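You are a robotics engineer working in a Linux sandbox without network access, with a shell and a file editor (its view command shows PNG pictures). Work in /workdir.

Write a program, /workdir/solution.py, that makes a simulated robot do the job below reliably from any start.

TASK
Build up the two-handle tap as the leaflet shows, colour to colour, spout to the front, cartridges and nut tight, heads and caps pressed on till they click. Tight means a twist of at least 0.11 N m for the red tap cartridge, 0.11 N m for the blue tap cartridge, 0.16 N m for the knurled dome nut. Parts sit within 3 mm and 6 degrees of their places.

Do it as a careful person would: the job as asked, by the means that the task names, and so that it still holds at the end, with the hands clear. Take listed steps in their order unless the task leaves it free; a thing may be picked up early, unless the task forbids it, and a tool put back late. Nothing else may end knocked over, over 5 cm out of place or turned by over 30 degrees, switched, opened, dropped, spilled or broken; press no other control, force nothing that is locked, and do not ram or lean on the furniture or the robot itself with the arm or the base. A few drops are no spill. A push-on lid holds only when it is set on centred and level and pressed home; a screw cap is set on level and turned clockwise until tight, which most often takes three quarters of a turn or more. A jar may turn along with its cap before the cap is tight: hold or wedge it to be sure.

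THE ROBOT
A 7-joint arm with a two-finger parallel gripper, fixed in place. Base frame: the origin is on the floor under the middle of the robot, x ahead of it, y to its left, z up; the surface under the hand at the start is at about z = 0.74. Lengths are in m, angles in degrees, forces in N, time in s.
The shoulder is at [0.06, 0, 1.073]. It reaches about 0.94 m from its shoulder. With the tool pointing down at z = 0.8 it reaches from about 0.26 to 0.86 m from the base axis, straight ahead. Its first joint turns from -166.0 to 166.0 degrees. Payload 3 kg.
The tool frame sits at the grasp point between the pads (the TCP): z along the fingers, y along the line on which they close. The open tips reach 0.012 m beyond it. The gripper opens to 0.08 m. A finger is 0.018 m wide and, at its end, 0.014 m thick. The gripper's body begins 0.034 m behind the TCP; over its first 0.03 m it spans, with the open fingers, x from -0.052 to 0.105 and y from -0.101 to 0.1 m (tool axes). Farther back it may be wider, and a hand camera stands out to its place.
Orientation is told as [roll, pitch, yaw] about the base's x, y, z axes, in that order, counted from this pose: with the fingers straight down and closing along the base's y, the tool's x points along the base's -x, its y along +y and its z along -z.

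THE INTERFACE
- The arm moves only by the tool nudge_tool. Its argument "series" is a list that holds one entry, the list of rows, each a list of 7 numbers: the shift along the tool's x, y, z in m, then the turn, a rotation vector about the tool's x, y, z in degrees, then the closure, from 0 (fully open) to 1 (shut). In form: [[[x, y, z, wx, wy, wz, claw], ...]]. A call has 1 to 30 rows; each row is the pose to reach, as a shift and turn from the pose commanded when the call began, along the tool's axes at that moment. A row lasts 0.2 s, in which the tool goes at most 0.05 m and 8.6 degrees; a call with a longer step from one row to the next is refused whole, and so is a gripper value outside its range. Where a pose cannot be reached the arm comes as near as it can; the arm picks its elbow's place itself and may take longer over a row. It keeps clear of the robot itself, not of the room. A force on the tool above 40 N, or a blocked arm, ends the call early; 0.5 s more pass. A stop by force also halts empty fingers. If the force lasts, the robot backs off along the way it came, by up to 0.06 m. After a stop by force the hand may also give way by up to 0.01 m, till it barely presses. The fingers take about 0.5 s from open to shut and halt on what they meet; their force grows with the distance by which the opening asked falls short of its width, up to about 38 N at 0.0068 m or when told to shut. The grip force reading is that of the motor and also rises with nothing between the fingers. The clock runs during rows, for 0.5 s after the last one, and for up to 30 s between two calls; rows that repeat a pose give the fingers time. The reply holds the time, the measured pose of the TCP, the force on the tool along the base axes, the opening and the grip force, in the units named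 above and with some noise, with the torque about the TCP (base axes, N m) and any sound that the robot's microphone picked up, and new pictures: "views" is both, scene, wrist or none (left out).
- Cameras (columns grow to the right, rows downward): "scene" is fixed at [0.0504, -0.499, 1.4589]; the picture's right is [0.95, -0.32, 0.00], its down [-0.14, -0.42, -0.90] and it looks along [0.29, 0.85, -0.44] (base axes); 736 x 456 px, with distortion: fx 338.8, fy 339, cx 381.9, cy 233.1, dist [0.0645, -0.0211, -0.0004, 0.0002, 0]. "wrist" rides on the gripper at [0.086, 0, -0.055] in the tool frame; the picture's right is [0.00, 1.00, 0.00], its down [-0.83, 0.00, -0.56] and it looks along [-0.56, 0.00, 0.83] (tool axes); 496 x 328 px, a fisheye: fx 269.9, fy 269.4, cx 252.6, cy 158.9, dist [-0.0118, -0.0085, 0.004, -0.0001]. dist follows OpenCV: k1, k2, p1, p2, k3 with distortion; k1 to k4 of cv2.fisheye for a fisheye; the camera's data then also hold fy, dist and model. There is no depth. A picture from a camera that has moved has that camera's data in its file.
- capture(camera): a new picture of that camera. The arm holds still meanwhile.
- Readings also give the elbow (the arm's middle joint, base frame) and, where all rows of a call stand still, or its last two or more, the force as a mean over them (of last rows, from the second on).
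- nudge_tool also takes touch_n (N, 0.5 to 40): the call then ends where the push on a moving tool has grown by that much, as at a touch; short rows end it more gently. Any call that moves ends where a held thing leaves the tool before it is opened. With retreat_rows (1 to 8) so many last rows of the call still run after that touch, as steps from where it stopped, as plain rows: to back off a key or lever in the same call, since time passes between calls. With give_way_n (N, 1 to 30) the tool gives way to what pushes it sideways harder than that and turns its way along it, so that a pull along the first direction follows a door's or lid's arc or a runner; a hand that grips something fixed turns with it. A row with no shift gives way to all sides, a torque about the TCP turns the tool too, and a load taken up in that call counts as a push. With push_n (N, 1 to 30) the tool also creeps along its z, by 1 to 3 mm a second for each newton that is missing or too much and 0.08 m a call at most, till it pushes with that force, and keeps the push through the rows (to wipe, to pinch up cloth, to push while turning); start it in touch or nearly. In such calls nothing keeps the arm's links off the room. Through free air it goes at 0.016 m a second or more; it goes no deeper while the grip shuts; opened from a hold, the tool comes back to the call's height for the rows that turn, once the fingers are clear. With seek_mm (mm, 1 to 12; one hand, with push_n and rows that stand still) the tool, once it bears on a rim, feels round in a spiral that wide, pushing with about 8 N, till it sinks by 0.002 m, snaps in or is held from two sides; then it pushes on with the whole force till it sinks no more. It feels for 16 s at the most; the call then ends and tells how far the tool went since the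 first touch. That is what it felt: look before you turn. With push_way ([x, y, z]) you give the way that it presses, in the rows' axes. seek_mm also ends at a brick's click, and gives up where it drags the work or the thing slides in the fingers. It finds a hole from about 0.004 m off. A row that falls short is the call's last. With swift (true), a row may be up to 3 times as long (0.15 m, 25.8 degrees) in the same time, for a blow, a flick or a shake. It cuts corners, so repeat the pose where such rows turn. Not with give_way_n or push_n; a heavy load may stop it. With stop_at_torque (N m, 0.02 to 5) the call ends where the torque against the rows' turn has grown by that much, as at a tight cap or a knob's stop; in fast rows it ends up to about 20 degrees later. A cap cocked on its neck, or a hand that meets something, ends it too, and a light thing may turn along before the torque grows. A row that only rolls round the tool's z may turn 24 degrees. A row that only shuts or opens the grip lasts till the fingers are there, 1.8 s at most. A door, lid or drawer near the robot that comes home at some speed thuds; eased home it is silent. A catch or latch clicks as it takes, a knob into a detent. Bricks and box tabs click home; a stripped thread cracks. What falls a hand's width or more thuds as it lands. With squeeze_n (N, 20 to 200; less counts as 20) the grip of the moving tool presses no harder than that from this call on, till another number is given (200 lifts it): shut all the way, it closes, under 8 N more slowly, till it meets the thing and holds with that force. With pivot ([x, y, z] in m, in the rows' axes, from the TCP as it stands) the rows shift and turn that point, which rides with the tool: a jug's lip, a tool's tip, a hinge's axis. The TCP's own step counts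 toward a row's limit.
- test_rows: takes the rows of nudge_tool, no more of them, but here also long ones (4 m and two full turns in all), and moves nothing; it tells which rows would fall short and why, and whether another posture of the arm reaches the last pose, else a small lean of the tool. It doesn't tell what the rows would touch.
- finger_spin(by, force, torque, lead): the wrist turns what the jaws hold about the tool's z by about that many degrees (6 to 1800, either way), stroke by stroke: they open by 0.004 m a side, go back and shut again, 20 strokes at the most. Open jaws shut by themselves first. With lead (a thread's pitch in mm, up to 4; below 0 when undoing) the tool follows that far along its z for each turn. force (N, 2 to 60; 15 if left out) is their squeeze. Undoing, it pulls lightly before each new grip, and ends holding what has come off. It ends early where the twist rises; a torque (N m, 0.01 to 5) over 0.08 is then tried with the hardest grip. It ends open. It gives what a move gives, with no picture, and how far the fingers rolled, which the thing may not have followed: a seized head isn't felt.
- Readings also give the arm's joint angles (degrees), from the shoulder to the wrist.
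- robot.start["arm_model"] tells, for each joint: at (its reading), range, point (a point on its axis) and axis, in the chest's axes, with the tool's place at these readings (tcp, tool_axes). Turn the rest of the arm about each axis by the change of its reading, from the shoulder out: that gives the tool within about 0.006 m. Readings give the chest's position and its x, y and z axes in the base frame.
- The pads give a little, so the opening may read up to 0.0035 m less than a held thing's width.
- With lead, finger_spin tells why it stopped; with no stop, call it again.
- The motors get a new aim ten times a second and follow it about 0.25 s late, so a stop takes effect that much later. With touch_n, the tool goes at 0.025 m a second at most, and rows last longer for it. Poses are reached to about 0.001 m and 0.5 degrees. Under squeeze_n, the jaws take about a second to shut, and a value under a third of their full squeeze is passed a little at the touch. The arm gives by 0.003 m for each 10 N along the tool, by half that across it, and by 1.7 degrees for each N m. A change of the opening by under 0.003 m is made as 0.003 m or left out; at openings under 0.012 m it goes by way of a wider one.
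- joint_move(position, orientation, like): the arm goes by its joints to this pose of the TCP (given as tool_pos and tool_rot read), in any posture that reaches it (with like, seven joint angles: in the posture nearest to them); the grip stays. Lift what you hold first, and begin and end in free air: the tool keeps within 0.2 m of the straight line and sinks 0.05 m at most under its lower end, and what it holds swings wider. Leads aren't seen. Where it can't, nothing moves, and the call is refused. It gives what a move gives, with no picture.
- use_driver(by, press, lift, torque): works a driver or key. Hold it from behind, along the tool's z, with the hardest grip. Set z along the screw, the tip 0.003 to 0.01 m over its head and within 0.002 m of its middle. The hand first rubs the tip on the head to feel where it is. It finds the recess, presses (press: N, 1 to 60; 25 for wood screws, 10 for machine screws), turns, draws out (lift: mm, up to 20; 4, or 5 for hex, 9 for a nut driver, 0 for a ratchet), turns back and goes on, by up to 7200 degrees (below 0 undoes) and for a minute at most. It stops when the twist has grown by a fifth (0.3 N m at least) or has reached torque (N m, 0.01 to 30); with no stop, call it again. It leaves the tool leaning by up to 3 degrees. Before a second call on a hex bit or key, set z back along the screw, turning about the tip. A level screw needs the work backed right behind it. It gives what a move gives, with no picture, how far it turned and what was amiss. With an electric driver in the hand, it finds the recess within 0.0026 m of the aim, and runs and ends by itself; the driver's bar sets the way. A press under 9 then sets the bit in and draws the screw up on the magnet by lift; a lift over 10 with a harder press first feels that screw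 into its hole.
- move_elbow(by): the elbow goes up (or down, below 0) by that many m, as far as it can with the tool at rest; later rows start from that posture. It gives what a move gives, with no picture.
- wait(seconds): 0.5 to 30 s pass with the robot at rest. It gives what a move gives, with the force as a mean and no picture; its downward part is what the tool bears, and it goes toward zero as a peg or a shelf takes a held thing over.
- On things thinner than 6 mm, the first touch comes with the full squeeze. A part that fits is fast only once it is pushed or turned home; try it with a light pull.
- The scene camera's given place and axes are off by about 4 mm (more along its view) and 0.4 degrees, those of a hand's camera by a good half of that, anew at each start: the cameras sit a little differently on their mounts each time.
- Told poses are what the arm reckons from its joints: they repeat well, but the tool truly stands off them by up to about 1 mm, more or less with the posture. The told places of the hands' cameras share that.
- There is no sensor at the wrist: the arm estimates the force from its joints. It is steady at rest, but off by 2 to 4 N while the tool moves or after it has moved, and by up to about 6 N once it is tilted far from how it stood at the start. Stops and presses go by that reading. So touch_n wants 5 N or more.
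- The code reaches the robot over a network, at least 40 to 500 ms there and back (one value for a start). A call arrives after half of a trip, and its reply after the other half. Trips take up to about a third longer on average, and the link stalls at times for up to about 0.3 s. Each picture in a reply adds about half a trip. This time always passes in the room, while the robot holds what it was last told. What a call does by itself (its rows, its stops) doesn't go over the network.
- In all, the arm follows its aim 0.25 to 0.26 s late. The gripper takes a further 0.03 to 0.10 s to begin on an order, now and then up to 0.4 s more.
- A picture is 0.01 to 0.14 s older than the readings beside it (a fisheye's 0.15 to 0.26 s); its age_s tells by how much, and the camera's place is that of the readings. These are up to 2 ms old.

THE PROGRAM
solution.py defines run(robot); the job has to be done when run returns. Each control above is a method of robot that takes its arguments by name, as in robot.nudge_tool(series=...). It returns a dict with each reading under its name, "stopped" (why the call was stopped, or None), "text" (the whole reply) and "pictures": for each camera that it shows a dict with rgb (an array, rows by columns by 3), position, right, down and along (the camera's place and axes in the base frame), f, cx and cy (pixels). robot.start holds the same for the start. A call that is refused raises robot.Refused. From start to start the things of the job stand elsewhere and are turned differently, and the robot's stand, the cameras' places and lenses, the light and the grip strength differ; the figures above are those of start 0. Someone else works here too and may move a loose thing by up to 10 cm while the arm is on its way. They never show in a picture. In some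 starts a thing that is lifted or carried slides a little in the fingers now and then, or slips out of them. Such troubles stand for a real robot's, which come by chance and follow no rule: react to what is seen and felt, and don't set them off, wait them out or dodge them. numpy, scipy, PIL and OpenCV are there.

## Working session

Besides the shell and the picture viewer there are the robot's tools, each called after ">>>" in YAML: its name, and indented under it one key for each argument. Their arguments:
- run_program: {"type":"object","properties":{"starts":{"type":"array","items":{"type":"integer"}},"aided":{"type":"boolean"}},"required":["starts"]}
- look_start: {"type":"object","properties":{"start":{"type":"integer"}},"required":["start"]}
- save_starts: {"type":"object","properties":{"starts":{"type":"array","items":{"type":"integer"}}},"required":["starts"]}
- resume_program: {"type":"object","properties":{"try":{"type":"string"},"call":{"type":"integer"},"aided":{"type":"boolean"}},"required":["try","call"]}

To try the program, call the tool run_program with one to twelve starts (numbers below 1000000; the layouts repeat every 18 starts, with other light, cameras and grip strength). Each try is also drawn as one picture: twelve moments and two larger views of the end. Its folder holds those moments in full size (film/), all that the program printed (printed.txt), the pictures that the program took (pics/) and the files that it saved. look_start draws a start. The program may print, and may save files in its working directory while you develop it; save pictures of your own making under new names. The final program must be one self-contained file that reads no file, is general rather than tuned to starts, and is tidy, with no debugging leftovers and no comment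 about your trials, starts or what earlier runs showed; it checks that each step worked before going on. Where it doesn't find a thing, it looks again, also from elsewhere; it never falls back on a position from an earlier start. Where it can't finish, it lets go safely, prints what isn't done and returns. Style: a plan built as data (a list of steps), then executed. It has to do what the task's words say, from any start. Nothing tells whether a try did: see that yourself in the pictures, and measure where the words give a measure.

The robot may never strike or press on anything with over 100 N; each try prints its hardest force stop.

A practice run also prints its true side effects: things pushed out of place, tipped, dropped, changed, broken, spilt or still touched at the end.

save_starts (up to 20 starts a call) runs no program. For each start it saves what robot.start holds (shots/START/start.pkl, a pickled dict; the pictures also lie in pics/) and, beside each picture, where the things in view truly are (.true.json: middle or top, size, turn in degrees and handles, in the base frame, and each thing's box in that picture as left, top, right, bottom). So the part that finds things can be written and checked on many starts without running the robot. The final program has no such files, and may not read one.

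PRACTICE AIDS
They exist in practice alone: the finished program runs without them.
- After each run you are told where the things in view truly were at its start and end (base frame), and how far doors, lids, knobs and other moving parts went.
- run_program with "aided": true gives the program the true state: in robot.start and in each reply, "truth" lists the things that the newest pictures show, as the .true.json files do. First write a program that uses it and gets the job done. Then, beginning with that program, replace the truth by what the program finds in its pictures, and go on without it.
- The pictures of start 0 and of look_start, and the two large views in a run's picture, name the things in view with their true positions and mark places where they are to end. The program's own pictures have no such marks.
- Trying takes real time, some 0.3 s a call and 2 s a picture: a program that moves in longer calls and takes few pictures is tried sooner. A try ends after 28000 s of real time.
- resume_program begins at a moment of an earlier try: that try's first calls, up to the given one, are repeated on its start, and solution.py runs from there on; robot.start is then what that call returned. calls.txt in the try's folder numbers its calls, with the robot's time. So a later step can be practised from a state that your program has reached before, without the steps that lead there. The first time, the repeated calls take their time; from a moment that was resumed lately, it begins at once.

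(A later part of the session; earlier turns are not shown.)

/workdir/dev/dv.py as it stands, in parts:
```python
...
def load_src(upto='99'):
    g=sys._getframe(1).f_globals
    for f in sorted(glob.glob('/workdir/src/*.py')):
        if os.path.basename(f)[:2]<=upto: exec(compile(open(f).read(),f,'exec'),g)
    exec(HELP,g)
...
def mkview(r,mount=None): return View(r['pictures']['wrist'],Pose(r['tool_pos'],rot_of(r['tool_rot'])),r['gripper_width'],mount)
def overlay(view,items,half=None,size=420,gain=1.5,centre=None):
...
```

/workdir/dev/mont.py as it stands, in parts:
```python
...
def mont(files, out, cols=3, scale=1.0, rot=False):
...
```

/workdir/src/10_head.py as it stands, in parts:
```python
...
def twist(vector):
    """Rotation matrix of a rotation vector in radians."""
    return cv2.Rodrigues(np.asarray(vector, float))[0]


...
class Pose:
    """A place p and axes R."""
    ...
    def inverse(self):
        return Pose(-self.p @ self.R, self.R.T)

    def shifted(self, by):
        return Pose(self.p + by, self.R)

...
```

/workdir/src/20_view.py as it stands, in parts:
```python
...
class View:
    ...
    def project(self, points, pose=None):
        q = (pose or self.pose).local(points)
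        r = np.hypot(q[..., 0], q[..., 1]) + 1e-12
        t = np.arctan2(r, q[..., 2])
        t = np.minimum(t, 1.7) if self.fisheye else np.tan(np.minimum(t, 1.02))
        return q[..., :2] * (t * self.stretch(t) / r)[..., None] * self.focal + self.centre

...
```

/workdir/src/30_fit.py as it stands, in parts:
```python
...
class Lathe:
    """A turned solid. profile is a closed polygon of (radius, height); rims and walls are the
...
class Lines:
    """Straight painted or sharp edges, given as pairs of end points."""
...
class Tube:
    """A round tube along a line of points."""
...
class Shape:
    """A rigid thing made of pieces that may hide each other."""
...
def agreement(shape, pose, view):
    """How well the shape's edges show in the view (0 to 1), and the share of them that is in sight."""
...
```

```bash
cd /workdir; cat src/10_head.py src/20_view.py src/30_fit.py src/35_parts.py
```

```text
"""Builds up the two-handle tap as its leaflet shows.

The robot finds the tap, calibrates its hand camera on it, maps the loose parts and then works
through PLAN. Lengths are in m and angles in degrees; the shapes of the parts are given in mm.
"""
import itertools

import cv2
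import numpy as np
from scipy.spatial.transform import Rotation

MM = 0.001
X, Y, Z = np.eye(3)


def unit(v):
    v = np.asarray(v, float)
    return v / (np.linalg.norm(v, axis=-1, keepdims=True) + 1e-12)


def turn(axis, degrees):
    return Rotation.from_rotvec(unit(axis) * degrees, degrees=True).as_matrix()


def twist(vector):
    """Rotation matrix of a rotation vector in radians."""
    return cv2.Rodrigues(np.asarray(vector, float))[0]


def angle_between(a, b):
    return np.degrees(np.arccos(np.clip(np.dot(unit(a), unit(b)), -1, 1)))


def swing(a, b):
    """The shortest rotation that takes direction a to direction b."""
    axis = np.cross(a, b)
    if np.linalg.norm(axis) < 1e-9:
        axis = np.cross(a, X if abs(unit(a)[0]) < 0.9 else Y)
    return turn(axis, angle_between(a, b))


def heading(v):
    return np.degrees(np.arctan2(v[1], v[0]))


def wrap(degrees):
    return (degrees + 180) % 360 - 180


class Pose:
    """A place p and axes R."""

    def __init__(self, p=(0, 0, 0), R=np.eye(3)):
        self.p, self.R = np.array(p, float), np.array(R, float)

    def __matmul__(self, other):
        return Pose(self.at(other.p), self.R @ other.R)

    def at(self, points):
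        return np.asarray(points) @ self.R.T + self.p

    def local(self, points):
        return (np.asarray(points) - self.p) @ self.R

    def inverse(self):
        return Pose(-self.p @ self.R, self.R.T)

    def shifted(self, by):
        return Pose(self.p + by, self.R)

    def raised(self, by):
        return self.shifted(Z * by)

    def turned(self, R, about=None):
        about = self.p if about is None else about
        return Pose(about + R @ (self.p - about), R @ self.R)

    @property
    def axis(self):
        return self.R[:, 2]


# ---------------------------------------------------------------- pictures

def ramp(x, zero, one):
    return np.clip((x - zero) / (one - zero), 0, 1)


def sample(image, px):
    """Bilinear samples of an image at an array of pixel places; zero outside it."""
    flat = np.asarray(px, np.float32).reshape(-1, 2)
    rows = np.full((-(-len(flat) // 1024) * 1024, 2), -9, np.float32)
    rows[:len(flat)] = flat
    out = cv2.remap(image, rows.reshape(-1, 1024, 2), None, cv2.INTER_LINEAR)
    return out.reshape(len(rows), -1)[:len(flat)].reshape(px.shape[:-1] + image.shape[2:])


def finger_hulls(width):
    """Corner points of the convex pieces of both fingers, in the tool frame."""
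    levels = [(0.0115, 0.0, 0.0145), (-0.0055, 0.0, 0.0145), (-0.0055, 0.007, 0.015),
              (-0.021, 0.015, 0.027), (-0.04, 0.012, 0.027)]
    return [np.array([[x, side * (width / 2 + y), z] for z, *ys in pair for y in ys
                      for x in (-0.0095, 0.0095)])
            for side in (-1, 1) for pair in (levels[0:2], levels[2:4], levels[3:5])]


class View:
    """A picture with its camera. mount is the camera's true pose in its told frame."""

    def __init__(self, picture, tool=None, width=0.08, mount=None):
        self.rgb, self.tool, self.width = picture["rgb"], tool, width
        u, _, vt = np.linalg.svd(np.array([picture[k] for k in ("right", "down", "along")]).T)
        self.told = Pose(picture["position"], u @ vt)
        self.pose = self.told @ mount if mount else self.told
        self.focal = np.array([picture["f"], picture.get("fy", picture["f"])])
        self.centre = np.array([picture["cx"], picture["cy"]])
        self.fisheye = picture.get("model") == "fisheye"
        k = list(picture.get("dist", [0] * 5))
        self.lens = k[:4] if self.fisheye else [k[0], k[1], k[4], 0]
        self.cache = {}

    def stretch(self, t):
        k, t2 = self.lens, t * t
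        return 1 + t2 * (k[0] + t2 * (k[1] + t2 * (k[2] + t2 * k[3])))

    def project(self, points, pose=None):
        q = (pose or self.pose).local(points)
        r = np.hypot(q[..., 0], q[..., 1]) + 1e-12
        t = np.arctan2(r, q[..., 2])
        t = np.minimum(t, 1.7) if self.fisheye else np.tan(np.minimum(t, 1.02))
        return q[..., :2] * (t * self.stretch(t) / r)[..., None] * self.focal + self.centre

    def ray(self, px):
        m = (np.asarray(px, float) - self.centre) / self.focal
        t = bent = np.linalg.norm(m, axis=-1, keepdims=True) + 1e-12
        for _ in range(6):
            t = bent / self.stretch(t)
        t = t if self.fisheye else np.arctan(t)
        return np.concatenate([m / bent * np.sin(t), np.cos(t)], -1) @ self.pose.R.T

    def on_level(self, px, z):
        d = self.ray(px)
        return self.pose.p + d * (z - self.pose.p[2]) / np.minimum(d[..., 2:], -1e-6)

    def layer(self, name):
        """A map over the picture: 'free' (not the hand), 'tone' (for edges) or a colour."""
        if name not in self.cache:
            make = {"free": self.free_map, "tone": self.tone_map}.get(name, self.colour_maps)
            self.cache.update(make())
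        return self.cache[name]

    def read(self, name, points):
        return sample(self.layer(name), self.project(points))

    def free_map(self):
        free = np.ones(self.rgb.shape[:2], np.uint8)
        if self.tool is not None:
            body = np.array([[x, y, -0.033] for y in np.linspace(-0.1, 0.1, 21) for x in (-0.02, 0.02)])
            pieces = finger_hulls(self.width) + [body[i:i + 4] for i in range(0, 40, 2)]
            for piece in pieces:
                px = self.project(self.tool.at(piece)).round().astype(np.int32)
                cv2.fillConvexPoly(free, cv2.convexHull(px), 0)
            free[self.rgb.max(2) == 0] = 0
        free = cv2.erode(free, np.ones((5, 5), np.uint8), borderValue=0)
        return {"free": free.astype(np.float32)}

    def tone_map(self):
        r, g, b = np.log(cv2.GaussianBlur(self.rgb.astype(np.float32), (0, 0), 0.6) + 25).transpose(2, 0, 1)
        return {"tone": np.dstack([0.3 * r + 0.5 * g + 0.2 * b, 1.3 * (r - b), 1.0 * (2 * g - r - b)])}

    def colour_maps(self):
        smooth = cv2.GaussianBlur(self.rgb.astype(np.float32) / 255, (0, 0), 0.7)
        hue, sat, val = cv2.cvtColor(smooth, cv2.COLOR_RGB2HSV).transpose(2, 0, 1)

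        def near(angle, zero, one):
            return ramp(abs(wrap(hue - angle)), zero, one) * ramp(val, 0.06, 0.12)

        lit = np.percentile(val, 70)
        maps = {"brass": near(42, 16, 10) * ramp(sat, 0.55, 0.7),
                "red": near(0, 24, 15) * ramp(sat, 0.35, 0.55),
                "blue": near(208, 22, 14) * ramp(sat, 0.42, 0.56),
                "wood": near(33, 16, 10) * ramp(sat, 0.3, 0.4) * ramp(sat, 0.75, 0.65),
                "dark": ramp(val / lit, 0.6, 0.42) * ramp(sat, 0.5, 0.35)}
        return {name: m.astype(np.float32) for name, m in maps.items()}

    def blobs(self, name, least=3):
        """Pixel centres of the patches of one colour."""
        mask = self.layer(name) * self.layer("free") > 0.5
        _, _, stats, centres = cv2.connectedComponentsWithStats(mask.astype(np.uint8))
        return centres[1:][stats[1:, cv2.CC_STAT_AREA] >= least]

    def edge_profiles(self, points, tangents, reach):
        """Edge strength across the projected model edges, in half-pixel steps.

        Returns the pixel places, their normals, the strengths and which points can be seen.
        """
        px = self.project(points)
        along = unit(self.project(points + 1e-4 * tangents) - px)
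        normal = along[:, ::-1] * [1, -1]
        steps = np.arange(-reach - 1, reach + 1.01, 0.5)
        line = px[:, None] + steps[:, None] * normal[:, None]
        tone = sum(sample(self.layer("tone"), line + k * along[:, None]) for k in (-1, 0, 1)) / 3
        free = sample(self.layer("free"), line)
        strength = np.linalg.norm(tone[:, 4:] - tone[:, :-4], axis=-1)
        strength *= (free[:, 4:] > 0.99) & (free[:, :-4] > 0.99)
        middle = len(steps) // 2
        return px, normal, strength, free[:, middle - 3:middle + 4].min(1) > 0.99


# ---------------------------------------------------------------- shapes and their fit to pictures

class Lathe:
    """A turned solid. profile is a closed polygon of (radius, height); rims and walls are the
    corners and sides of it, by number, that show as edges; marks are further painted circles."""

    GRID = 0.25 * MM

    def __init__(self, profile, rims, walls, marks=(), at=(0, 0, 0)):
        self.profile, self.at = np.array(profile) * MM, np.array(at) * MM
        self.circles = [self.profile[i] for i in rims] + [np.array(m) * MM for m in marks]
        self.walls = [self.profile[[i, (i + 1) % len(profile)]] for i in walls]
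        self.radius, self.height = self.profile.max(0)
        cells = (self.profile / self.GRID).round().astype(np.int32)
        solid = np.zeros(cells.max(0)[::-1] + 3, np.uint8)
        cv2.fillPoly(solid, [cells], 1)
        self.solid = cv2.erode(solid, np.ones((3, 3), np.uint8)).astype(bool)

    def holds(self, points):
        q = points - self.at
        r = np.minimum(np.hypot(q[..., 0], q[..., 1]) / self.GRID + 0.5, self.solid.shape[1] - 1)
        z = np.clip(q[..., 2] / self.GRID + 0.5, -1, self.solid.shape[0] - 1)
        return self.solid[np.floor(z).astype(int), r.astype(int)]

    def outline(self, eye):
        """Points and tangents of all edges for an eye at this place, hidden ones included."""
        eye, points, tangents = eye - self.at, [], []
        for r, z in self.circles:
            t = np.linspace(0, 2 * np.pi, max(16, int(2 * np.pi * r / (1.8 * MM))), endpoint=False)
            points.append(np.stack([r * np.cos(t), r * np.sin(t), z + 0 * t], 1))
            tangents.append(np.stack([-np.sin(t), np.cos(t), 0 * t], 1))
        for (r0, z0), (r1, z1) in self.walls:
            cosine = (r0 + (eye[2] - z0) * (r1 - r0) / (z1 - z0)) / (np.hypot(*eye[:2]) + 1e-9)
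            if abs(cosine) >= 1:
                continue
            count = max(1, int(np.hypot(r1 - r0, z1 - z0) / (1.5 * MM)))
            for t in np.arctan2(eye[1], eye[0]) + np.array([-1, 1]) * np.arccos(cosine):
                a, b = (np.array([r * np.cos(t), r * np.sin(t), z]) for r, z in ((r0, z0), (r1, z1)))
                points.append(a + (b - a) * ((np.arange(count) + 0.5) / count)[:, None])
                tangents.append(np.tile(unit(b - a), (count, 1)))
        return np.concatenate(points) + self.at, np.concatenate(tangents)


class Lines:
    """Straight painted or sharp edges, given as pairs of end points."""

    def __init__(self, pairs, spacing=3):
        points, tangents = [], []
        for a, b in np.array(pairs, float):
            count = max(2, int(np.linalg.norm(b - a) / spacing))
            points.append((a + (b - a) * ((np.arange(count) + 1) / (count + 1))[:, None]) * MM)
            tangents.append(np.tile(unit(b - a), (count, 1)))
        self.points, self.tangents = np.concatenate(points), np.concatenate(tangents)

    def holds(self, points):
        return np.zeros(points.shape[:-1], bool)

    def outline(self, eye):
        return self.points, self.tangents


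class Tube:
    """A round tube along a line of points."""

    def __init__(self, path, radius):
        path, self.radius = np.array(path) * MM, radius * MM
        self.segments = list(zip(path[:-1], path[1:]))

    def holds(self, points):
        inside = np.zeros(points.shape[:-1], bool)
        for a, b in self.segments:
            t = np.clip((points - a) @ (b - a) / np.sum((b - a) ** 2), 0, 1)
            inside |= np.linalg.norm(points - a - t[..., None] * (b - a), axis=-1) < self.radius - 0.4 * MM
        return inside

    def outline(self, eye):
        points, tangents = [], []
        for a, b in self.segments:
            count = max(1, int(np.linalg.norm(b - a) / (2 * MM)))
            line = a + (b - a) * ((np.arange(count) + 0.5) / count)[:, None]
            aside = self.radius * unit(np.cross(b - a, eye - line))
            points += [line + aside, line - aside]
            tangents.append(np.tile(unit(b - a), (2 * count, 1)))
        return np.concatenate(points), np.concatenate(tangents)


class Shape:
    """A rigid thing made of pieces that may hide each other."""

    STEPS = np.geomspace(0.8, 70, 26)[:, None] * MM

    def __init__(self, *pieces):
        self.pieces = pieces

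    def edges(self, view, pose):
        """Points and tangents, in the shape's own frame, of the edges that the view can show."""
        eye = pose.local(view.pose.p)
        points, tangents = map(np.concatenate, zip(*(piece.outline(eye) for piece in self.pieces)))
        sight = unit(eye - points)
        rays = points[:, None] + sight[:, None] * self.STEPS
        seen = ~np.any([piece.holds(rays).any(1) for piece in self.pieces], 0)
        seen &= np.abs(np.sum(sight * tangents, 1)) < 0.97
        return points[seen], tangents[seen]


def edge_worth(strength):
    """From 0 for picture grain to 1 for a clear edge."""
    return strength ** 2 / (strength ** 2 + 0.16 ** 2)


def agreement(shape, pose, view):
    """How well the shape's edges show in the view (0 to 1), and the share of them that is in sight."""
    points, tangents = shape.edges(view, pose)
    _, _, strength, seen = view.edge_profiles(pose.at(points), tangents @ pose.R.T, 3)
    if seen.sum() < 8:
        return 0.0, 0.0
    worth = edge_worth(strength[seen])
    on, off = worth[:, 5:8].max(1), np.minimum(worth[:, :2].max(1), worth[:, -2:].max(1))
    return float(np.mean(on - 0.5 * off)), float(seen.mean())


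def fit(shape, views, place, spread, reaches=(4, 3, 2, 1.5, 1.5)):
    """Parameters x with which the shape at place(x, view) lies best on the pictures' edges.

    spread is the size that each parameter is expected to have; reaches are the widths, in
    pixels, in which edges are looked for, round by round.
    """
    spread = np.asarray(spread, float)
    x = np.zeros(len(spread))
    for reach in reaches:
        slopes, gaps, weights = [], [], []
        for view in views:
            pose = place(x, view)
            points, tangents = shape.edges(view, pose)
            px, normal, strength, seen = view.edge_profiles(pose.at(points), tangents @ pose.R.T, reach + 0.5)
            offsets = np.linspace(-reach - 0.5, reach + 0.5, strength.shape[1])
            left, mid, right = strength[:, :-2], strength[:, 1:-1], strength[:, 2:]
            merit = (mid >= left) * (mid > right) * edge_worth(mid / 2) * np.exp(-(offsets[1:-1] / reach) ** 2)
            pick = np.arange(len(px)), merit.argmax(1)
            bend = np.minimum(left[pick] - 2 * mid[pick] + right[pick], -1e-6)
            gaps.append(offsets[1:-1][pick[1]] + np.clip(0.25 * (left[pick] - right[pick]) / bend, -0.25, 0.25))
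            weights.append(edge_worth(mid[pick]) * (merit[pick] > 0) * seen)
            moved = [view.project(place(x + 0.01 * step, view).at(points)) for step in np.diag(spread)]
            slopes.append(np.stack([np.sum((m - px) * normal, 1) * 100 for m in moved], 1))
        slope, gap, weight = map(np.concatenate, (slopes, gaps, weights))
        step = np.zeros(len(x))
        for _ in range(5):
            w = weight / (1 + ((gap - slope @ step) / (0.33 * reach)) ** 2)
            step = np.linalg.solve(slope.T * w @ slope + np.eye(len(x)), slope.T @ (w * gap) - x / spread)
        x = x + step * spread
    return x


def best_shift(shape, pose, views, shifts):
    """Merits of the shape's edges for small shifts of its pose, summed over the views."""
    total = np.zeros(len(shifts))
    for view in views:
        points, tangents = shape.edges(view, pose)
        points, tangents = pose.at(points), tangents @ pose.R.T
        px = view.project(points)
        across = unit(view.project(points + 1e-4 * tangents) - px)[:, ::-1] * [1, -1]
        moved = view.project(points + shifts[:, None])
        tone = view.layer("tone")
        strength = np.linalg.norm(sample(tone, moved + across) - sample(tone, moved - across), axis=-1)
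        free = sample(view.layer("free"), moved) > 0.99
        total += np.sum(np.where(free, edge_worth(strength), 0.2), 1) / len(px)
    return total / len(views)


def disc_grid(radius, step, a=X, b=Y):
    ticks = np.arange(-int(radius / step), int(radius / step) + 1) * step
    return np.array([i * a + j * b for i in ticks for j in ticks if np.hypot(i, j) <= radius * 1.01])

TABLE=0.74
def rectangle(x0, x1, y0, y1, z):
    corners = [(x0, y0, z), (x1, y0, z), (x1, y1, z), (x0, y1, z)]
    return list(zip(corners, corners[1:] + corners[:1]))
BOSS=[(10,0),(15.7,0),(15.7,14.8),(10,14.8)]
TAP=Shape(Lathe(BOSS,[1,2,3],[1],at=(-90,0,44)),Lathe(BOSS,[1,2,3],[1],at=(90,0,44)),
  Lathe([(0,0),(10.7,0),(10.7,47.9),(9.3,49.2),(5.5,49.2),(5.5,61.6),(4.7,62.4),(0,62.4)],[1,2,6],[1],at=(0,0,44)),
  Lines(rectangle(-108.3,-71.7,-42.4,-31.6,18)+rectangle(71.7,108.3,-42.4,-31.6,18)))
def spout(q):
    return Shape(Lathe([(q[0],0),(q[1],0),(q[1],q[2]),(q[0],q[2])],[0,1,2,3],[1]),
      Tube([(18,0,q[3]),(q[4],0,q[3]),(q[5],0,q[6]),(q[7],0,q[6]),(q[8],0,q[9]),(q[8],0,q[10])],q[11]),
      Lathe([(0,0),(q[12],0),(q[12],q[10]-q[13]),(0,q[10]-q[13])],[1],[1],at=(q[8],0,q[13])))
```

```bash
cd /workdir; cat dev/findtap1.py dev/dv.py dev/base0.py dev/t2.py dev/mont.py; cat solution.py | head -150
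```

```text
TABLE=0.74
def tap_guesses(views):
    u = np.array([-0.09, 0.09])
    ring = [(a + 0.012 * np.cos(t), 0.012 * np.sin(t), z) for a in u for t in np.arange(4) * np.pi / 2 for z in (0.045, 0.053)]
    spots = [("brass", 1.0, ring[:8]), ("brass", 1.0, ring[8:]),
             ("brass", 1.5, [(a, b, z) for a,b in ((0.004,0.004),(-0.004,-0.004)) for z in (0.05, 0.065, 0.08, 0.095)]),
             ("red", 1.0, [(-0.09 + a, -0.0415, 0.016) for a in (-0.012, 0, 0.012)]),
             ("blue", 0.7, [(0.09 + a, -0.0415, 0.016) for a in (-0.012, 0, 0.012)]),
             ("dark", 1.0, [(a, -0.043, 0.016) for a in (-0.13, -0.05, -0.02, 0.02, 0.05, 0.13)] + [(a, b, 0.016) for a in (-0.133, 0.133) for b in (-0.02, 0.02)])]
    def score(xya):
        c, s = np.cos(xya[:, 2:]), np.sin(xya[:, 2:])
        total = np.zeros((len(views), len(xya)))
        for name, weight, points in spots:
            a, b, z = np.array(points).T
            world = np.stack([xya[:, :1] + c * a - s * b, xya[:, 1:2] + s * a + c * b, TABLE + z + 0 * c], -1)
            for i, view in enumerate(views):
                total[i] += weight * sample(cv2.GaussianBlur(cv2.dilate(view.layer(name), np.ones((3, 3))), (0, 0), 1), view.project(world)).mean(1)
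        return total.max(0) + 0.5 * (total.sum(0) - total.max(0))
    seeds = np.concatenate([v.on_level(v.blobs("brass"), TABLE + 0.05).reshape(-1, 3) for v in views])
    seeds = seeds[np.hypot(seeds[:, 0], seeds[:, 1]) < 1.1]
    yaws = np.radians(np.arange(0, 360, 4))
    tries = np.array([(x - a * np.cos(t), y - a * np.sin(t), t) for x, y, _ in seeds for a in u for t in yaws])
    tries = tries[np.argsort(-score(tries))[:20]]
    moves = np.array(list(itertools.product((-1, 0, 1), repeat=3))) * [0.001, 0.001, 0.01]
    for size in (8, 4, 4, 2, 2, 1):
        near = tries[:, None] + size * moves
        tries = near[np.arange(len(near)), score(near.reshape(-1, 3)).reshape(len(near), -1).argmax(1)]
    sc = score(tries)
    found = []
    for k in np.argsort(-sc):
        pose = Pose([*tries[k, :2], TABLE], turn(Z, np.degrees(tries[k, 2])))
        if all(np.linalg.norm(pose.at(0.1 * X) - other.at(0.1 * X)) > 0.04 for _, other in found):
            found.append((sc[k], pose))
    return found
import pickle,glob,sys,time,json,os
sys.path.insert(0,'/workdir/dev')
from mont import mont
def load_src(upto='99'):
    g=sys._getframe(1).f_globals
    for f in sorted(glob.glob('/workdir/src/*.py')):
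        if os.path.basename(f)[:2]<=upto: exec(compile(open(f).read(),f,'exec'),g)
    exec(HELP,g)
HELP='''
def rot_of(rpy): return Rotation.from_euler('xyz', rpy, degrees=True).as_matrix() @ np.diag([-1.0,1,-1])
def mkview(r,mount=None): return View(r['pictures']['wrist'],Pose(r['tool_pos'],rot_of(r['tool_rot'])),r['gripper_width'],mount)
def overlay(view,items,half=None,size=420,gain=1.5,centre=None):
    px=[view.project(p.at(s.edges(view,p)[0])) for s,p in items]
    allp=np.concatenate(px) if px else np.array([centre])
    c=(allp.min(0)+allp.max(0))/2 if centre is None else np.array(centre); half=half or (allp.max(0)-allp.min(0)).max()*0.6+6
    k=size/(2*half); M=np.array([[k,0,size/2-k*c[0]],[0,k,size/2-k*c[1]]])
    im=cv2.warpAffine(np.clip(view.rgb[:,:,::-1]*gain,0,255).astype(np.uint8),M,(size,size),flags=cv2.INTER_CUBIC)
    for q,col in zip(px,itertools.cycle([(0,255,0),(255,0,255),(0,255,255)])):
        for p in q@M[:,:2].T+M[:,2]: cv2.circle(im,(int(p[0]*16),int(p[1]*16)),16,col,-1,cv2.LINE_AA,4)
    return im
'''
import numpy as np, cv2, pickle
from scipy.spatial.transform import Rotation as Rot
R0 = np.diag([-1.0, 1.0, -1.0])
def rot_of(rpy): return Rot.from_euler('xyz', rpy, degrees=True).as_matrix() @ R0
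def rpy_of(R): return Rot.from_matrix(R @ R0.T).as_euler('xyz', degrees=True)
def hand(yaw, pitch=0.0, roll=0.0): return rot_of([roll, pitch, yaw])
class Arm:
    def __init__(s, robot):
        s.r = robot; s.claw = 0.0; s.take(robot.start); s.log=[]
    def take(s, rep):
        s.rep = rep; s.p = np.array(rep['tool_pos'], float); s.R = rot_of(rep['tool_rot']); return rep
    def rows(s, p, R, claw=None, step=0.045, turn=8.0):
        dp = s.R.T @ (np.asarray(p) - s.p); dr = Rot.from_matrix(s.R.T @ R).as_rotvec(degrees=True)
        n = int(max(1, np.ceil(np.linalg.norm(dp) / step), np.ceil(np.linalg.norm(dr) / turn)))
        c = s.claw if claw is None else claw
        return [[*map(float, dp * k / n), *map(float, dr * k / n), c] for k in range(1, n + 1)]
    def move(s, p, R=None, claw=None, step=0.045, turn=8.0, **kw):
        R = s.R if R is None else R
        while True:
            rows = s.rows(p, R, claw, step, turn)
            if claw is not None: s.claw = claw
            rep = s.take(s.r.nudge_tool(series=[rows[:30]], **kw))
            if len(rows) <= 30 or rep['stopped']: break
        if rep['stopped']: print('STOP', rep['stopped'])
        return rep
    def snap(s, name=None):
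        rep = s.r.capture(camera='wrist')
        s.log.append((name, {**s.rep, **rep}))
        return rep['pictures']['wrist']
    def save(s): pickle.dump(s.log, open('log.pkl', 'wb'))
CAM = np.array([0.086, 0, -0.055])
def cam_pose(target, yaw, elev, dist):
    """tool pose with the camera looking at target from elevation elev"""
    pitch = (90 - elev) - 34.2
    R = hand(yaw, -pitch)
    along = R @ np.array([-0.5625, 0, 0.8268])
    return np.asarray(target) - along * dist - R @ CAM, R
from tomo import *
load_src('35')
data=[]
for st in (0,6,8):
    L=pickle.load(open(f'runs/007_start{st}/log.pkl','rb')); c=np.load(f'dev/corr{st}.npy')
    tap0=Pose(*L[0][1]); V=[mkview(r) for n,r in L if n=='tap']
    mount_of=lambda x: Pose(x[4:7],twist(x[7:10]))
    tap_of=lambda x: Pose(tap0.p+x[:3],twist([0,0,x[3]])@tap0.R)
    place=lambda x,v: v.pose@(v.told@mount_of(x)).inverse()@tap_of(x)
    t=time.time()
    x=fit(TAP,V,place,[.005,.005,.002,.02,.003,.003,.004,.005,.005,.005],(10,7,5,3,2,1.5,1.5,1.5)); tap=tap_of(x)
    print(st,round(time.time()-t,1),tap.p.round(4),round(heading(tap.R[:,0]),2),(x[4:7]*1e3).round(2),np.degrees(x[7:]).round(2),'| sift',(c[:3]*1e3).round(2),np.degrees(c[3:]).round(2))
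    mount=mount_of(x); V=[mkview(r,mount) for n,r in L if n=='tap']
    print('   per view shift',[ (fit(TAP,[v],lambda x,v:tap.shifted(x),[.002]*3,(2,1.5))*1e3).round(1).tolist() for v in V])
    if st!=8: data.append([mkview(r,mount) for n,r in L if n=='spout'])
q=np.array([11.5,18,38,16.5,40,136,68,157,168,54,44,8,10,30.])
d=turn(Z,-98)@X
P=[Pose([0.861,-0.102,0.755],turn(Z,-110)@turn(X,-90))@Pose([-0.082,0,-0.036]),Pose(np.array([0.596,0.521,0.754])-0.082*d,turn(Z,-98))]
def refit(sh,V,p,reaches):
    mid=p.at([0.07,0,0.03]); pl=lambda x,v: p.turned(twist(x[3:]),mid).shifted(x[:3])
    return pl(fit(sh,V,pl,[.005]*3+[.1]*3,reaches),0)
P=[refit(spout(q),V,p,(8,6,4,3,2,2)) for V,p in zip(data,P)]
def score(q):
    sh=spout(q); tot=0
    for V,p in zip(data,P):
        for v in V:
            pt,tg=sh.edges(v,p); _,_,s,seen=v.edge_profiles(p.at(pt),tg@p.R.T,1)
            tot+=np.sum(edge_worth(s[:,2]/1.5)-0.15)
    return tot
best=score(q)
for step in (1,1,0.5,0.5,0.25):
    for i in range(len(q)):
        for sg in (1,-1):
            while True:
                q2=q.copy(); q2[i]+=sg*step; s=score(q2)
                if s>best: q,best=q2,s
                else: break
    P=[refit(spout(q),V,p,(2,1.5)) for V,p in zip(data,P)]; best=score(q); print(best,q.tolist())
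for p in P: print(p.p.round(4),p.R.round(3).tolist())
mont([overlay(v,[(spout(q),p)],size=600,gain=1.2) for V,p in zip(data,P) for v in V[:3]],'dev/m.png',3)
import sys, cv2, numpy as np
def mont(files, out, cols=3, scale=1.0, rot=False):
    ims=[]
    for f in files:
        im=cv2.imread(f) if isinstance(f,str) else f
        if rot: im=im[::-1,::-1].copy()
        im=cv2.resize(im,None,fx=scale,fy=scale,interpolation=cv2.INTER_CUBIC)
        if isinstance(f,str): cv2.putText(im,f.split('/')[-1][:3],(3,18),0,0.6,(0,255,255),2)
        ims.append(im)
    h=max(i.shape[0] for i in ims); w=max(i.shape[1] for i in ims)
    ims=[cv2.copyMakeBorder(i,0,h-i.shape[0],0,w-i.shape[1],0) for i in ims]
    while len(ims)%cols: ims.append(np.zeros_like(ims[0]))
    cv2.imwrite(out,np.vstack([np.hstack(ims[j:j+cols]) for j in range(0,len(ims),cols)]))
if __name__=='__main__':
    mont(sys.argv[5:],sys.argv[1],int(sys.argv[2]),float(sys.argv[3]),bool(int(sys.argv[4])))
"""Builds up the two-handle tap as its leaflet shows.

The robot finds the tap, calibrates its hand camera on it, maps the loose parts and then works
through PLAN. Lengths are in m and angles in degrees; the shapes of the parts are given in mm.
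"""
import itertools

import cv2
import numpy as np
from scipy.spatial.transform import Rotation

MM = 0.001
X, Y, Z = np.eye(3)


def unit(v):
    v = np.asarray(v, float)
    return v / (np.linalg.norm(v, axis=-1, keepdims=True) + 1e-12)


def turn(axis, degrees):
    return Rotation.from_rotvec(unit(axis) * degrees, degrees=True).as_matrix()


def twist(vector):
    """Rotation matrix of a rotation vector in radians."""
    return cv2.Rodrigues(np.asarray(vector, float))[0]


def angle_between(a, b):
    return np.degrees(np.arccos(np.clip(np.dot(unit(a), unit(b)), -1, 1)))


def swing(a, b):
    """The shortest rotation that takes direction a to direction b."""
    axis = np.cross(a, b)
    if np.linalg.norm(axis) < 1e-9:
        axis = np.cross(a, X if abs(unit(a)[0]) < 0.9 else Y)
    return turn(axis, angle_between(a, b))


def heading(v):
    return np.degrees(np.arctan2(v[1], v[0]))


def wrap(degrees):
    return (degrees + 180) % 360 - 180


class Pose:
    """A place p and axes R."""

    def __init__(self, p=(0, 0, 0), R=np.eye(3)):
        self.p, self.R = np.array(p, float), np.array(R, float)

    def __matmul__(self, other):
        return Pose(self.at(other.p), self.R @ other.R)

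    def at(self, points):
        return np.asarray(points) @ self.R.T + self.p

    def local(self, points):
        return (np.asarray(points) - self.p) @ self.R

    def inverse(self):
        return Pose(-self.p @ self.R, self.R.T)

    def shifted(self, by):
        return Pose(self.p + by, self.R)

    def raised(self, by):
        return self.shifted(Z * by)

    def turned(self, R, about=None):
        about = self.p if about is None else about
        return Pose(about + R @ (self.p - about), R @ self.R)

    @property
    def axis(self):
        return self.R[:, 2]


# ---------------------------------------------------------------- pictures

def ramp(x, zero, one):
    return np.clip((x - zero) / (one - zero), 0, 1)


def sample(image, px):
    """Bilinear samples of an image at an array of pixel places; zero outside it."""
    flat = np.asarray(px, np.float32).reshape(-1, 2)
    rows = np.full((-(-len(flat) // 1024) * 1024, 2), -9, np.float32)
    rows[:len(flat)] = flat
    out = cv2.remap(image, rows.reshape(-1, 1024, 2), None, cv2.INTER_LINEAR)
    return out.reshape(len(rows), -1)[:len(flat)].reshape(px.shape[:-1] + image.shape[2:])


def finger_hulls(width):
    """Corner points of the convex pieces of both fingers, in the tool frame."""
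    levels = [(0.0115, 0.0, 0.0145), (-0.0055, 0.0, 0.0145), (-0.0055, 0.007, 0.015),
              (-0.021, 0.015, 0.027), (-0.04, 0.012, 0.027)]
    return [np.array([[x, side * (width / 2 + y), z] for z, *ys in pair for y in ys
                      for x in (-0.0095, 0.0095)])
            for side in (-1, 1) for pair in (levels[0:2], levels[2:4], levels[3:5])]


class View:
    """A picture with its camera. mount is the camera's true pose in its told frame."""

    def __init__(self, picture, tool=None, width=0.08, mount=None):
        self.rgb, self.tool, self.width = picture["rgb"], tool, width
        u, _, vt = np.linalg.svd(np.array([picture[k] for k in ("right", "down", "along")]).T)
        self.told = Pose(picture["position"], u @ vt)
        self.pose = self.told @ mount if mount else self.told
        self.focal = np.array([picture["f"], picture.get("fy", picture["f"])])
        self.centre = np.array([picture["cx"], picture["cy"]])
        self.fisheye = picture.get("model") == "fisheye"
        k = list(picture.get("dist", [0] * 5))
        self.lens = k[:4] if self.fisheye else [k[0], k[1], k[4], 0]
        self.cache = {}

    def stretch(self, t):
        k, t2 = self.lens, t * t
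        return 1 + t2 * (k[0] + t2 * (k[1] + t2 * (k[2] + t2 * k[3])))

    def project(self, points, pose=None):
        q = (pose or self.pose).local(points)
        r = np.hypot(q[..., 0], q[..., 1]) + 1e-12
        t = np.arctan2(r, q[..., 2])
        t = np.minimum(t, 1.7) if self.fisheye else np.tan(np.minimum(t, 1.02))
        return q[..., :2] * (t * self.stretch(t) / r)[..., None] * self.focal + self.centre

    def ray(self, px):
        m = (np.asarray(px, float) - self.centre) / self.focal
        t = bent = np.linalg.norm(m, axis=-1, keepdims=True) + 1e-12
        for _ in range(6):
            t = bent / self.stretch(t)
        t = t if self.fisheye else np.arctan(t)
        return np.concatenate([m / bent * np.sin(t), np.cos(t)], -1) @ self.pose.R.T

    def on_level(self, px, z):
        d = self.ray(px)
        return self.pose.p + d * (z - self.pose.p[2]) / np.minimum(d[..., 2:], -1e-6)

    def layer(self, name):
        """A map over the picture: 'free' (not the hand), 'tone' (for edges) or a colour."""
        if name not in self.cache:
            make = {"free": self.free_map, "tone": self.tone_map}.get(name, self.colour_maps)
            self.cache.update(make())
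        return self.cache[name]
```

View /workdir/start0/pics/000_scene.png

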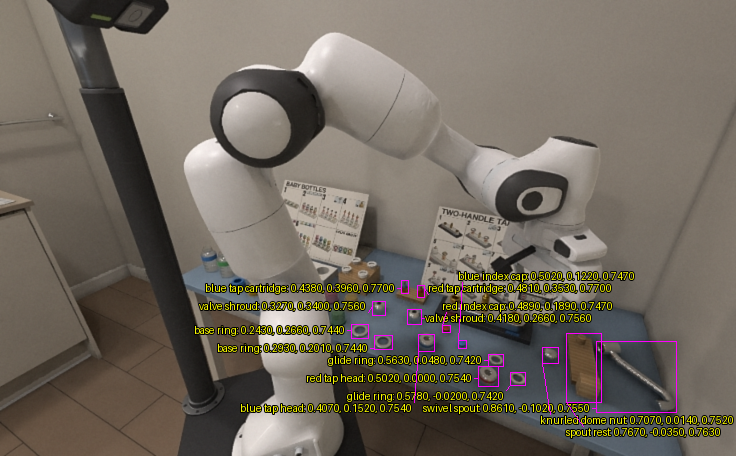

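View /workdir/start0/pics/000_wrist.png

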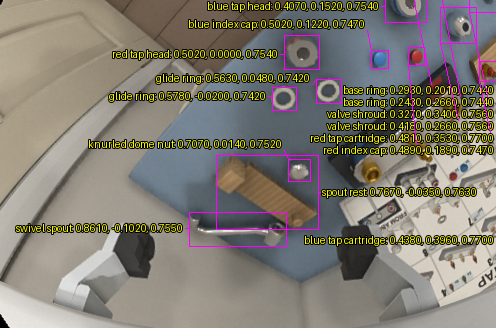

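```bash
cd /workdir; ls shots/1 shots/1/pics; cat shots/1/pics/*scene.true.json | head -c 5000; echo; python -c "
import pickle
s=pickle.load(open('shots/1/start.pkl','rb'))
print({k:v for k,v in s.items() if k not in('pictures','truth')})
"; sed -n 240,312p solution.py
```

```text
shots/1:
pics
start.pkl

shots/1/pics:
000_scene.json
000_scene.png
000_scene.true.json
000_wrist.json
000_wrist.png
000_wrist.true.json
{"time_s": 0.0, "things": [{"name": "base ring", "centre": [0.228, 0.499, 0.744], "size": [0.05, 0.05, 0.008], "yaw": 1.0, "tilt": 0, "foot_top_z": [0.74, 0.748], "box": [340, 298, 359, 317]}, {"name": "valve shroud", "centre": [0.222, 0.399, 0.756], "size": [0.041, 0.041, 0.032], "yaw": 61.0, "tilt": 0, "foot_top_z": [0.74, 0.772], "box": [375, 282, 389, 298]}, {"name": "base ring", "centre": [0.05, 0.739, 0.744], "size": [0.05, 0.05, 0.008], "yaw": -108.0, "tilt": 0, "foot_top_z": [0.74, 0.748], "box": [275, 424, 300, 456]}, {"name": "valve shroud", "centre": [0.09, 0.546, 0.756], "size": [0.041, 0.041, 0.032], "yaw": 175.0, "tilt": 0, "foot_top_z": [0.74, 0.772], "box": [349, 357, 367, 377]}, {"name": "glide ring", "centre": [0.584, 0.437, 0.742], "size": [0.036, 0.036, 0.005], "yaw": -93.0, "tilt": 0, "foot_top_z": [0.74, 0.745], "box": [311, 200, 322, 209]}, {"name": "glide ring", "centre": [0.375, 0.543, 0.742], "size": [0.036, 0.036, 0.005], "yaw": -93.0, "tilt": 0, "foot_top_z": [0.74, 0.745], "box": [306, 265, 319, 278]}, {"name": "swivel spout", "centre": [0.685, 0.555, 0.794], "size": [0.036, 0.196, 0.08], "yaw": -18.0, "tilt": 0, "foot_top_z": [0.754, 0.834], "box": [233, 174, 298, 205]}, {"name": "red tap cartridge", "centre": [0.192, 0.617, 0.77], "size": [0.024, 0.024, 0.054], "yaw": -4.0, "tilt": 0, "foot_top_z": [0.743, 0.797], "box": [307,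 339, 319, 350]}, {"name": "red tap head", "centre": [0.457, 0.419, 0.754], "size": [0.044, 0.044, 0.028], "yaw": -40.0, "tilt": 0, "foot_top_z": [0.74, 0.768], "box": [330, 221, 345, 236]}, {"name": "red index cap", "centre": [0.294, 0.546, 0.747], "size": [0.022, 0.022, 0.014], "yaw": -22.0, "tilt": 0, "foot_top_z": [0.74, 0.755], "box": [319, 290, 327, 299]}, {"name": "blue tap cartridge", "centre": [0.132, 0.621, 0.77], "size": [0.024, 0.024, 0.054], "yaw": -4.0, "tilt": 0, "foot_top_z": [0.743, 0.797], "box": [316, 363, 327, 375]}, {"name": "blue tap head", "centre": [0.313, 0.437, 0.754], "size": [0.044, 0.044, 0.028], "yaw": -8.0, "tilt": 0, "foot_top_z": [0.74, 0.768], "box": [347, 261, 363, 277]}, {"name": "blue index cap", "centre": [0.491, 0.541, 0.747], "size": [0.022, 0.022, 0.014], "yaw": -2.0, "tilt": 0, "foot_top_z": [0.74, 0.755], "box": [294, 236, 301, 243]}, {"name": "knurled dome nut", "centre": [0.594, 0.512, 0.752], "size": [0.036, 0.036, 0.024], "yaw": 97.0, "tilt": 0, "foot_top_z": [0.74, 0.763], "box": [288, 204, 300, 217]}, {"name": "vent tube", "centre": [-0.007, 0.592, 0.784], "size": [0.034, 0.034, 0.067], "yaw": 0.0, "tilt": 0, "foot_top_z": [0.751, 0.818], "box": [349, 418, 367, 441]}, {"name": "vent tube", "centre": [-0.073, 0.592, 0.784], "size": [0.034, 0.034, 0.067], "yaw": 0.0, "tilt": 0, "foot_top_z": [0.751, 0.818], "box": [365, 456, 384, 479]}]}
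{'stopped': None, 'text': 'time: 0.0\ntool_pos: [-0.0384, 0.4533, 1.0951]\ntool_rot: [0.0, 0.0, 0.0]\nwrist_force: [0.0, 0.0, 0.0]\nwrist_torque: [0.0, 0.0, 0.0]\ngripper_width: 0.0799\ngripper_force: 0.0\njoint angles: [51.8, -22.8, 46.0, 131.4, 17.8, 66.0, 88.0]\nelbow: [-0.03, -0.018, 1.386]\nchest position: [0.0, 0.0, 1.0731]\nchest axes: [[1.0, 0.0, 0.0], [0.0, 1.0, 0.0], [0.0, 0.0, 1.0]]', 'time': 0.0, 'tool_pos': [-0.0384, 0.4533, 1.0951], 'tool_rot': [0.0, 0.0, 0.0], 'wrist_force': [0.0, 0.0, 0.0], 'wrist_torque': [0.0, 0.0, 0.0], 'gripper_width': 0.0799, 'gripper_force': 0.0, 'joint angles': [51.8, -22.8, 46.0, 131.4, 17.8, 66.0, 88.0], 'elbow': [-0.03, -0.018, 1.386], 'chest position': [0.0, 0.0, 1.0731], 'chest axes': [[1.0, 0.0, 0.0], [0.0, 1.0, 0.0], [0.0, 0.0, 1.0]], 'arm_model': {'at': [51.75, -22.84, 45.97, 131.37, 17.81, 65.98, 87.97], 'range': [[-164.0, 164.0], [-99.0, 99.0], [-164.0, 164.0], [6.0, 174.0], [-164.0, 164.0], [-33.0, 179.0], [-209.0, 119.0]], 'point': [[0.06, 0.0, 0.0], [0.06, 0.0, 0.0], [-0.0159, -0.0963, 0.2912], [-0.0298, -0.0181, 0.3135], [-0.0413, 0.3653, 0.2291], [-0.0413, 0.3653, 0.2291], [-0.0381, 0.4533, 0.1221]], 'axis': [[0.0, 0.0, 1.0], [-0.7854, 0.619, 0.0], [-0.2402, -0.3048, 0.9216], [-0.9561, -0.0901, -0.279], [0.0327, 0.913, -0.4067], [-0.9994, 0.0359, 0.0004], [-0.0004, 0.0004, -1.0]], 'slides': [False, False, False, False, False, False, False], 'tcp': [-0.0382, 0.4533, 0.0221], 'tool_axes': [[-1.0, 0.0004, 0.0004], [0.0004, 1.0, 0.0004], [-0.0004, 0.0004, -1.0]]}}
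        if all(np.linalg.norm(pose.at(0.1 * X) - other.at(0.1 * X)) > 0.04 for _, other in found):
            found.append((sc[k], pose))
    return found
import numpy as np, cv2, pickle
from scipy.spatial.transform import Rotation as Rot
R0 = np.diag([-1.0, 1.0, -1.0])
def rot_of(rpy): return Rot.from_euler('xyz', rpy, degrees=True).as_matrix() @ R0
def rpy_of(R): return Rot.from_matrix(R @ R0.T).as_euler('xyz', degrees=True)
def hand(yaw, pitch=0.0, roll=0.0): return rot_of([roll, pitch, yaw])
class Arm:
    def __init__(s, robot):
        s.r = robot; s.claw = 0.0; s.take(robot.start); s.log=[]
    def take(s, rep):
        s.rep = rep; s.p = np.array(rep['tool_pos'], float); s.R = rot_of(rep['tool_rot']); return rep
    def rows(s, p, R, claw=None, step=0.045, turn=8.0):
        dp = s.R.T @ (np.asarray(p) - s.p); dr = Rot.from_matrix(s.R.T @ R).as_rotvec(degrees=True)
        n = int(max(1, np.ceil(np.linalg.norm(dp) / step), np.ceil(np.linalg.norm(dr) / turn)))
        c = s.claw if claw is None else claw
        return [[*map(float, dp * k / n), *map(float, dr * k / n), c] for k in range(1, n + 1)]
    def move(s, p, R=None, claw=None, step=0.045, turn=8.0, **kw):
        R = s.R if R is None else R
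        while True:
            rows = s.rows(p, R, claw, step, turn)
            if claw is not None: s.claw = claw
            rep = s.take(s.r.nudge_tool(series=[rows[:30]], **kw))
            if len(rows) <= 30 or rep['stopped']: break
        if rep['stopped']: print('STOP', rep['stopped'])
        return rep
    def snap(s, name=None):
        rep = s.r.capture(camera='wrist')
        s.log.append((name, {**s.rep, **rep}))
        return rep['pictures']['wrist']
    def save(s): pickle.dump(s.log, open('log.pkl', 'wb'))
CAM = np.array([0.086, 0, -0.055])
def cam_pose(target, yaw, elev, dist):
    """tool pose with the camera looking at target from elevation elev"""
    pitch = (90 - elev) - 34.2
    R = hand(yaw, -pitch)
    along = R @ np.array([-0.5625, 0, 0.8268])
    return np.asarray(target) - along * dist - R @ CAM, R
def run(robot):
    a = Arm(robot)
    tap = tap_guesses([View(p) for p in robot.start['pictures'].values()])[0][1]
    ty = heading(tap.R[:,1])
    T = {}
    for t in robot.start['truth']: T.setdefault(t['name'], []).append(np.array(t['centre']))
    a.log.append(('tap_pose',(tap.p,tap.R)))
    def shot(name,p,R):
        a.move(p,R); a.take(robot.wait(seconds=0.6)); a.snap(name)
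    def look(name, tgt, yaw, el, d):
        p,R = cam_pose(tgt, ty+yaw, el, d)
        a.move([a.p[0],a.p[1],max(a.p[2],0.88)])
        a.move([p[0],p[1],max(p[2],0.88)],R)
        shot(name,p,R)
    a.move(tap.at([0,-0.15,0.3]), hand(ty))
    c=tap.at([0,0,0.05])
    for yaw,pitch,d in ((0,0,.2),(-45,0,.2),(-70,0,.22),(45,0,.2),(0,0,.3),(0,15,.2),(0,-25,.2),(-30,-20,.22),(30,-20,.22)):
        shot('tap',*cam_pose(c,ty+yaw,55.8+pitch,d))
    look('tap',tap.at([0,0,0.07]),0,10,0.14)
    st = robot.start['tool_pos']
    if abs(st[0]-0.2518)<0.002:
        for n,i in (('red tap cartridge',0),('valve shroud',0),('red tap head',0),('red index cap',0),('knurled dome nut',0),('glide ring',0),('base ring',1)):
            look(n,T[n][i],0,24,0.13)
            look(n,T[n][i],-30,50,0.125)
            look(n,T[n][i],-30,80,0.135)
    else:
        s=T['swivel spout'][0]
        for yaw,el,d in ((-90,30,0.24),(-90,55,0.2),(-50,55,0.2),(-130,55,0.2),(-70,40,0.17),(-110,40,0.17)):
            look('spout',s,yaw,el,d)
        s=T['red tap cartridge'][0]
        for yaw,el,d in ((0,75,0.17),(-40,55,0.17),(20,55,0.17),(-80,60,0.17)):
            look('cart',s,yaw,el,d)
    a.save()
```

```bash
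cd /workdir; cat > src/35_parts.py <<'EOF'


# ---------------------------------------------------------------- the tap and its parts

TABLE = 0.74


def rectangle(x0, x1, y0, y1, z):
    corners = [(x0, y0, z), (x1, y0, z), (x1, y1, z), (x0, y1, z)]
    return list(zip(corners, corners[1:] + corners[:1]))


def sleeve(inner, outer, height):
    return [(inner, 0), (outer, 0), (outer, height), (inner, height)]


BOSSES = [Lathe(sleeve(10, 15.7, 14.8), [1, 2, 3], [1], at=(u, 0, 44)) for u in (-90, 90)]
POST = Lathe([(0, 0), (10.7, 0), (10.7, 47.9), (9.3, 49.2), (5.5, 49.2), (5.5, 61.6), (4.7, 62.4), (0, 62.4)],
             [1, 2, 6], [1], at=(0, 0, 44))
MARKS = Lines(rectangle(-108.3, -71.7, -42.4, -31.6, 18) + rectangle(71.7, 108.3, -42.4, -31.6, 18))
TAP = Shape(*BOSSES, POST, MARKS)

BASE_RING = Shape(Lathe([(16.1, 0), (25, 0), (25, 6.5), (22.5, 8), (16.1, 8)], [0, 1, 2, 4], [1]))
GLIDE_RING = Shape(Lathe(sleeve(11.3, 18, 5), [0, 1, 2, 3], [1]))
SHROUD = Shape(Lathe([(19, 0), (20.5, 0), (20, 18), (18, 25), (13.2, 32), (7.8, 32), (7.8, 28)], [1, 4, 5], [1, 2, 3]))
HEAD = Shape(Lathe([(0, 0), (22, 0), (22, 25), (19, 28), (8.8, 28), (8.8, 21), (0, 21)], [1, 3, 4], [1],
                   marks=[(22, 15.3), (22, 23.3)]))
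CAP = Shape(Lathe([(0, 0), (7.6, 0), (7.6, 6.6), (11, 6.6), (11, 12.8), (6, 14.2), (0, 14.5)], [1, 3, 4], [1, 3]))
NUT = Shape(Lathe([(0, 0), (18, 0), (18, 14), (15.7, 19), (9, 22.5), (0, 23.5)], [1, 2], [1, 2]))
CARTRIDGE = Shape(Lathe([(0, 0), (9.3, 0), (9.3, 13.5), (12, 13.5), (12, 16), (10.3, 16), (10.3, 29.5), (7.1, 29.5),
                         (7.1, 40), (4, 40), (4, 53.5), (0, 53.5)], [1, 3, 4, 7, 8, 10], [1, 5, 7, 9]))
SPOUT = Shape(Lathe(sleeve(11.5, 18, 38), [0, 1, 2, 3], [1]),
              Tube([(18, 0, 18.5), (40, 0, 18.5), (136, 0, 68), (160.3, 0, 68), (167.5, 0, 53.5), (167.5, 0, 47)], 8.5),
              Lathe(sleeve(0, 10.2, 18), [1], [1], at=(167.5, 0, 29)))
EOF
cat > dev/t3.py <<'EOF'
from dv import *
load_src('35')
L=pickle.load(open('runs/007_start8/log.pkl','rb'))
tap0=Pose(*L[0][1]); V=[mkview(r) for n,r in L if n=='tap']
mount_of=lambda x: Pose(x[4:7],twist(x[7:10]))
tap_of=lambda x: Pose(tap0.p+x[:3],twist([0,0,x[3]])@tap0.R)
place=lambda x,v: v.pose@(v.told@mount_of(x)).inverse()@tap_of(x)
x=fit(TAP,V,place,[.005,.005,.002,.02,.003,.003,.004,.005,.005,.005],(10,7,5,3,2,1.5,1.5,1.5)); tap=tap_of(x); mount=mount_of(x)
print(tap.p)
ims=[]
for name,sh,z in (('red tap cartridge',CARTRIDGE,.743),('valve shroud',SHROUD,.74),('red tap head',HEAD,.74),('red index cap',CAP,.74),('knurled dome nut',NUT,.74),('glide ring',GLIDE_RING,.74),('base ring',BASE_RING,.74)):
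    R=[r for n,r in L if n==name]; V=[mkview(r,mount) for r in R]
    c=min((t['centre'] for t in R[-1].get('truth',[]) if t['name']==name),key=lambda c:np.linalg.norm(V[-1].project(np.array(c))-V[-1].centre))
    p=Pose([c[0],c[1],z])
    x=fit(sh,V,lambda x,v:p.shifted(x),[.003,.003,.001],(5,3,2,1.5,1.5)); q=p.shifted(x)
    print(name,(x*1e3).round(2),[np.round(agreement(sh,q,v),2).tolist() for v in V],[(fit(sh,[v],lambda x,v:q.shifted(x),[.002,.002,1e-5],(2,1.5))*1e3).round(2)[:2].tolist() for v in V])
    ims+=[overlay(v,[(sh,q)],size=260,gain=1.3) for v in V]
mont(ims,'dev/m.png',6)
EOF
PYTHONPATH=dev python dev/t3.py
```

```text
Traceback (most recent call last):
  File "/workdir/dev/t3.py", line 1, in <module>
    from dv import *
  File "/workdir/dev/dv.py", line 3, in <module>
    from mont import mont
  File "/workdir/dev/mont.py", line 1, in <module>
    import sys, cv2, numpy as np
ModuleNotFoundError: No module named 'cv2'
```

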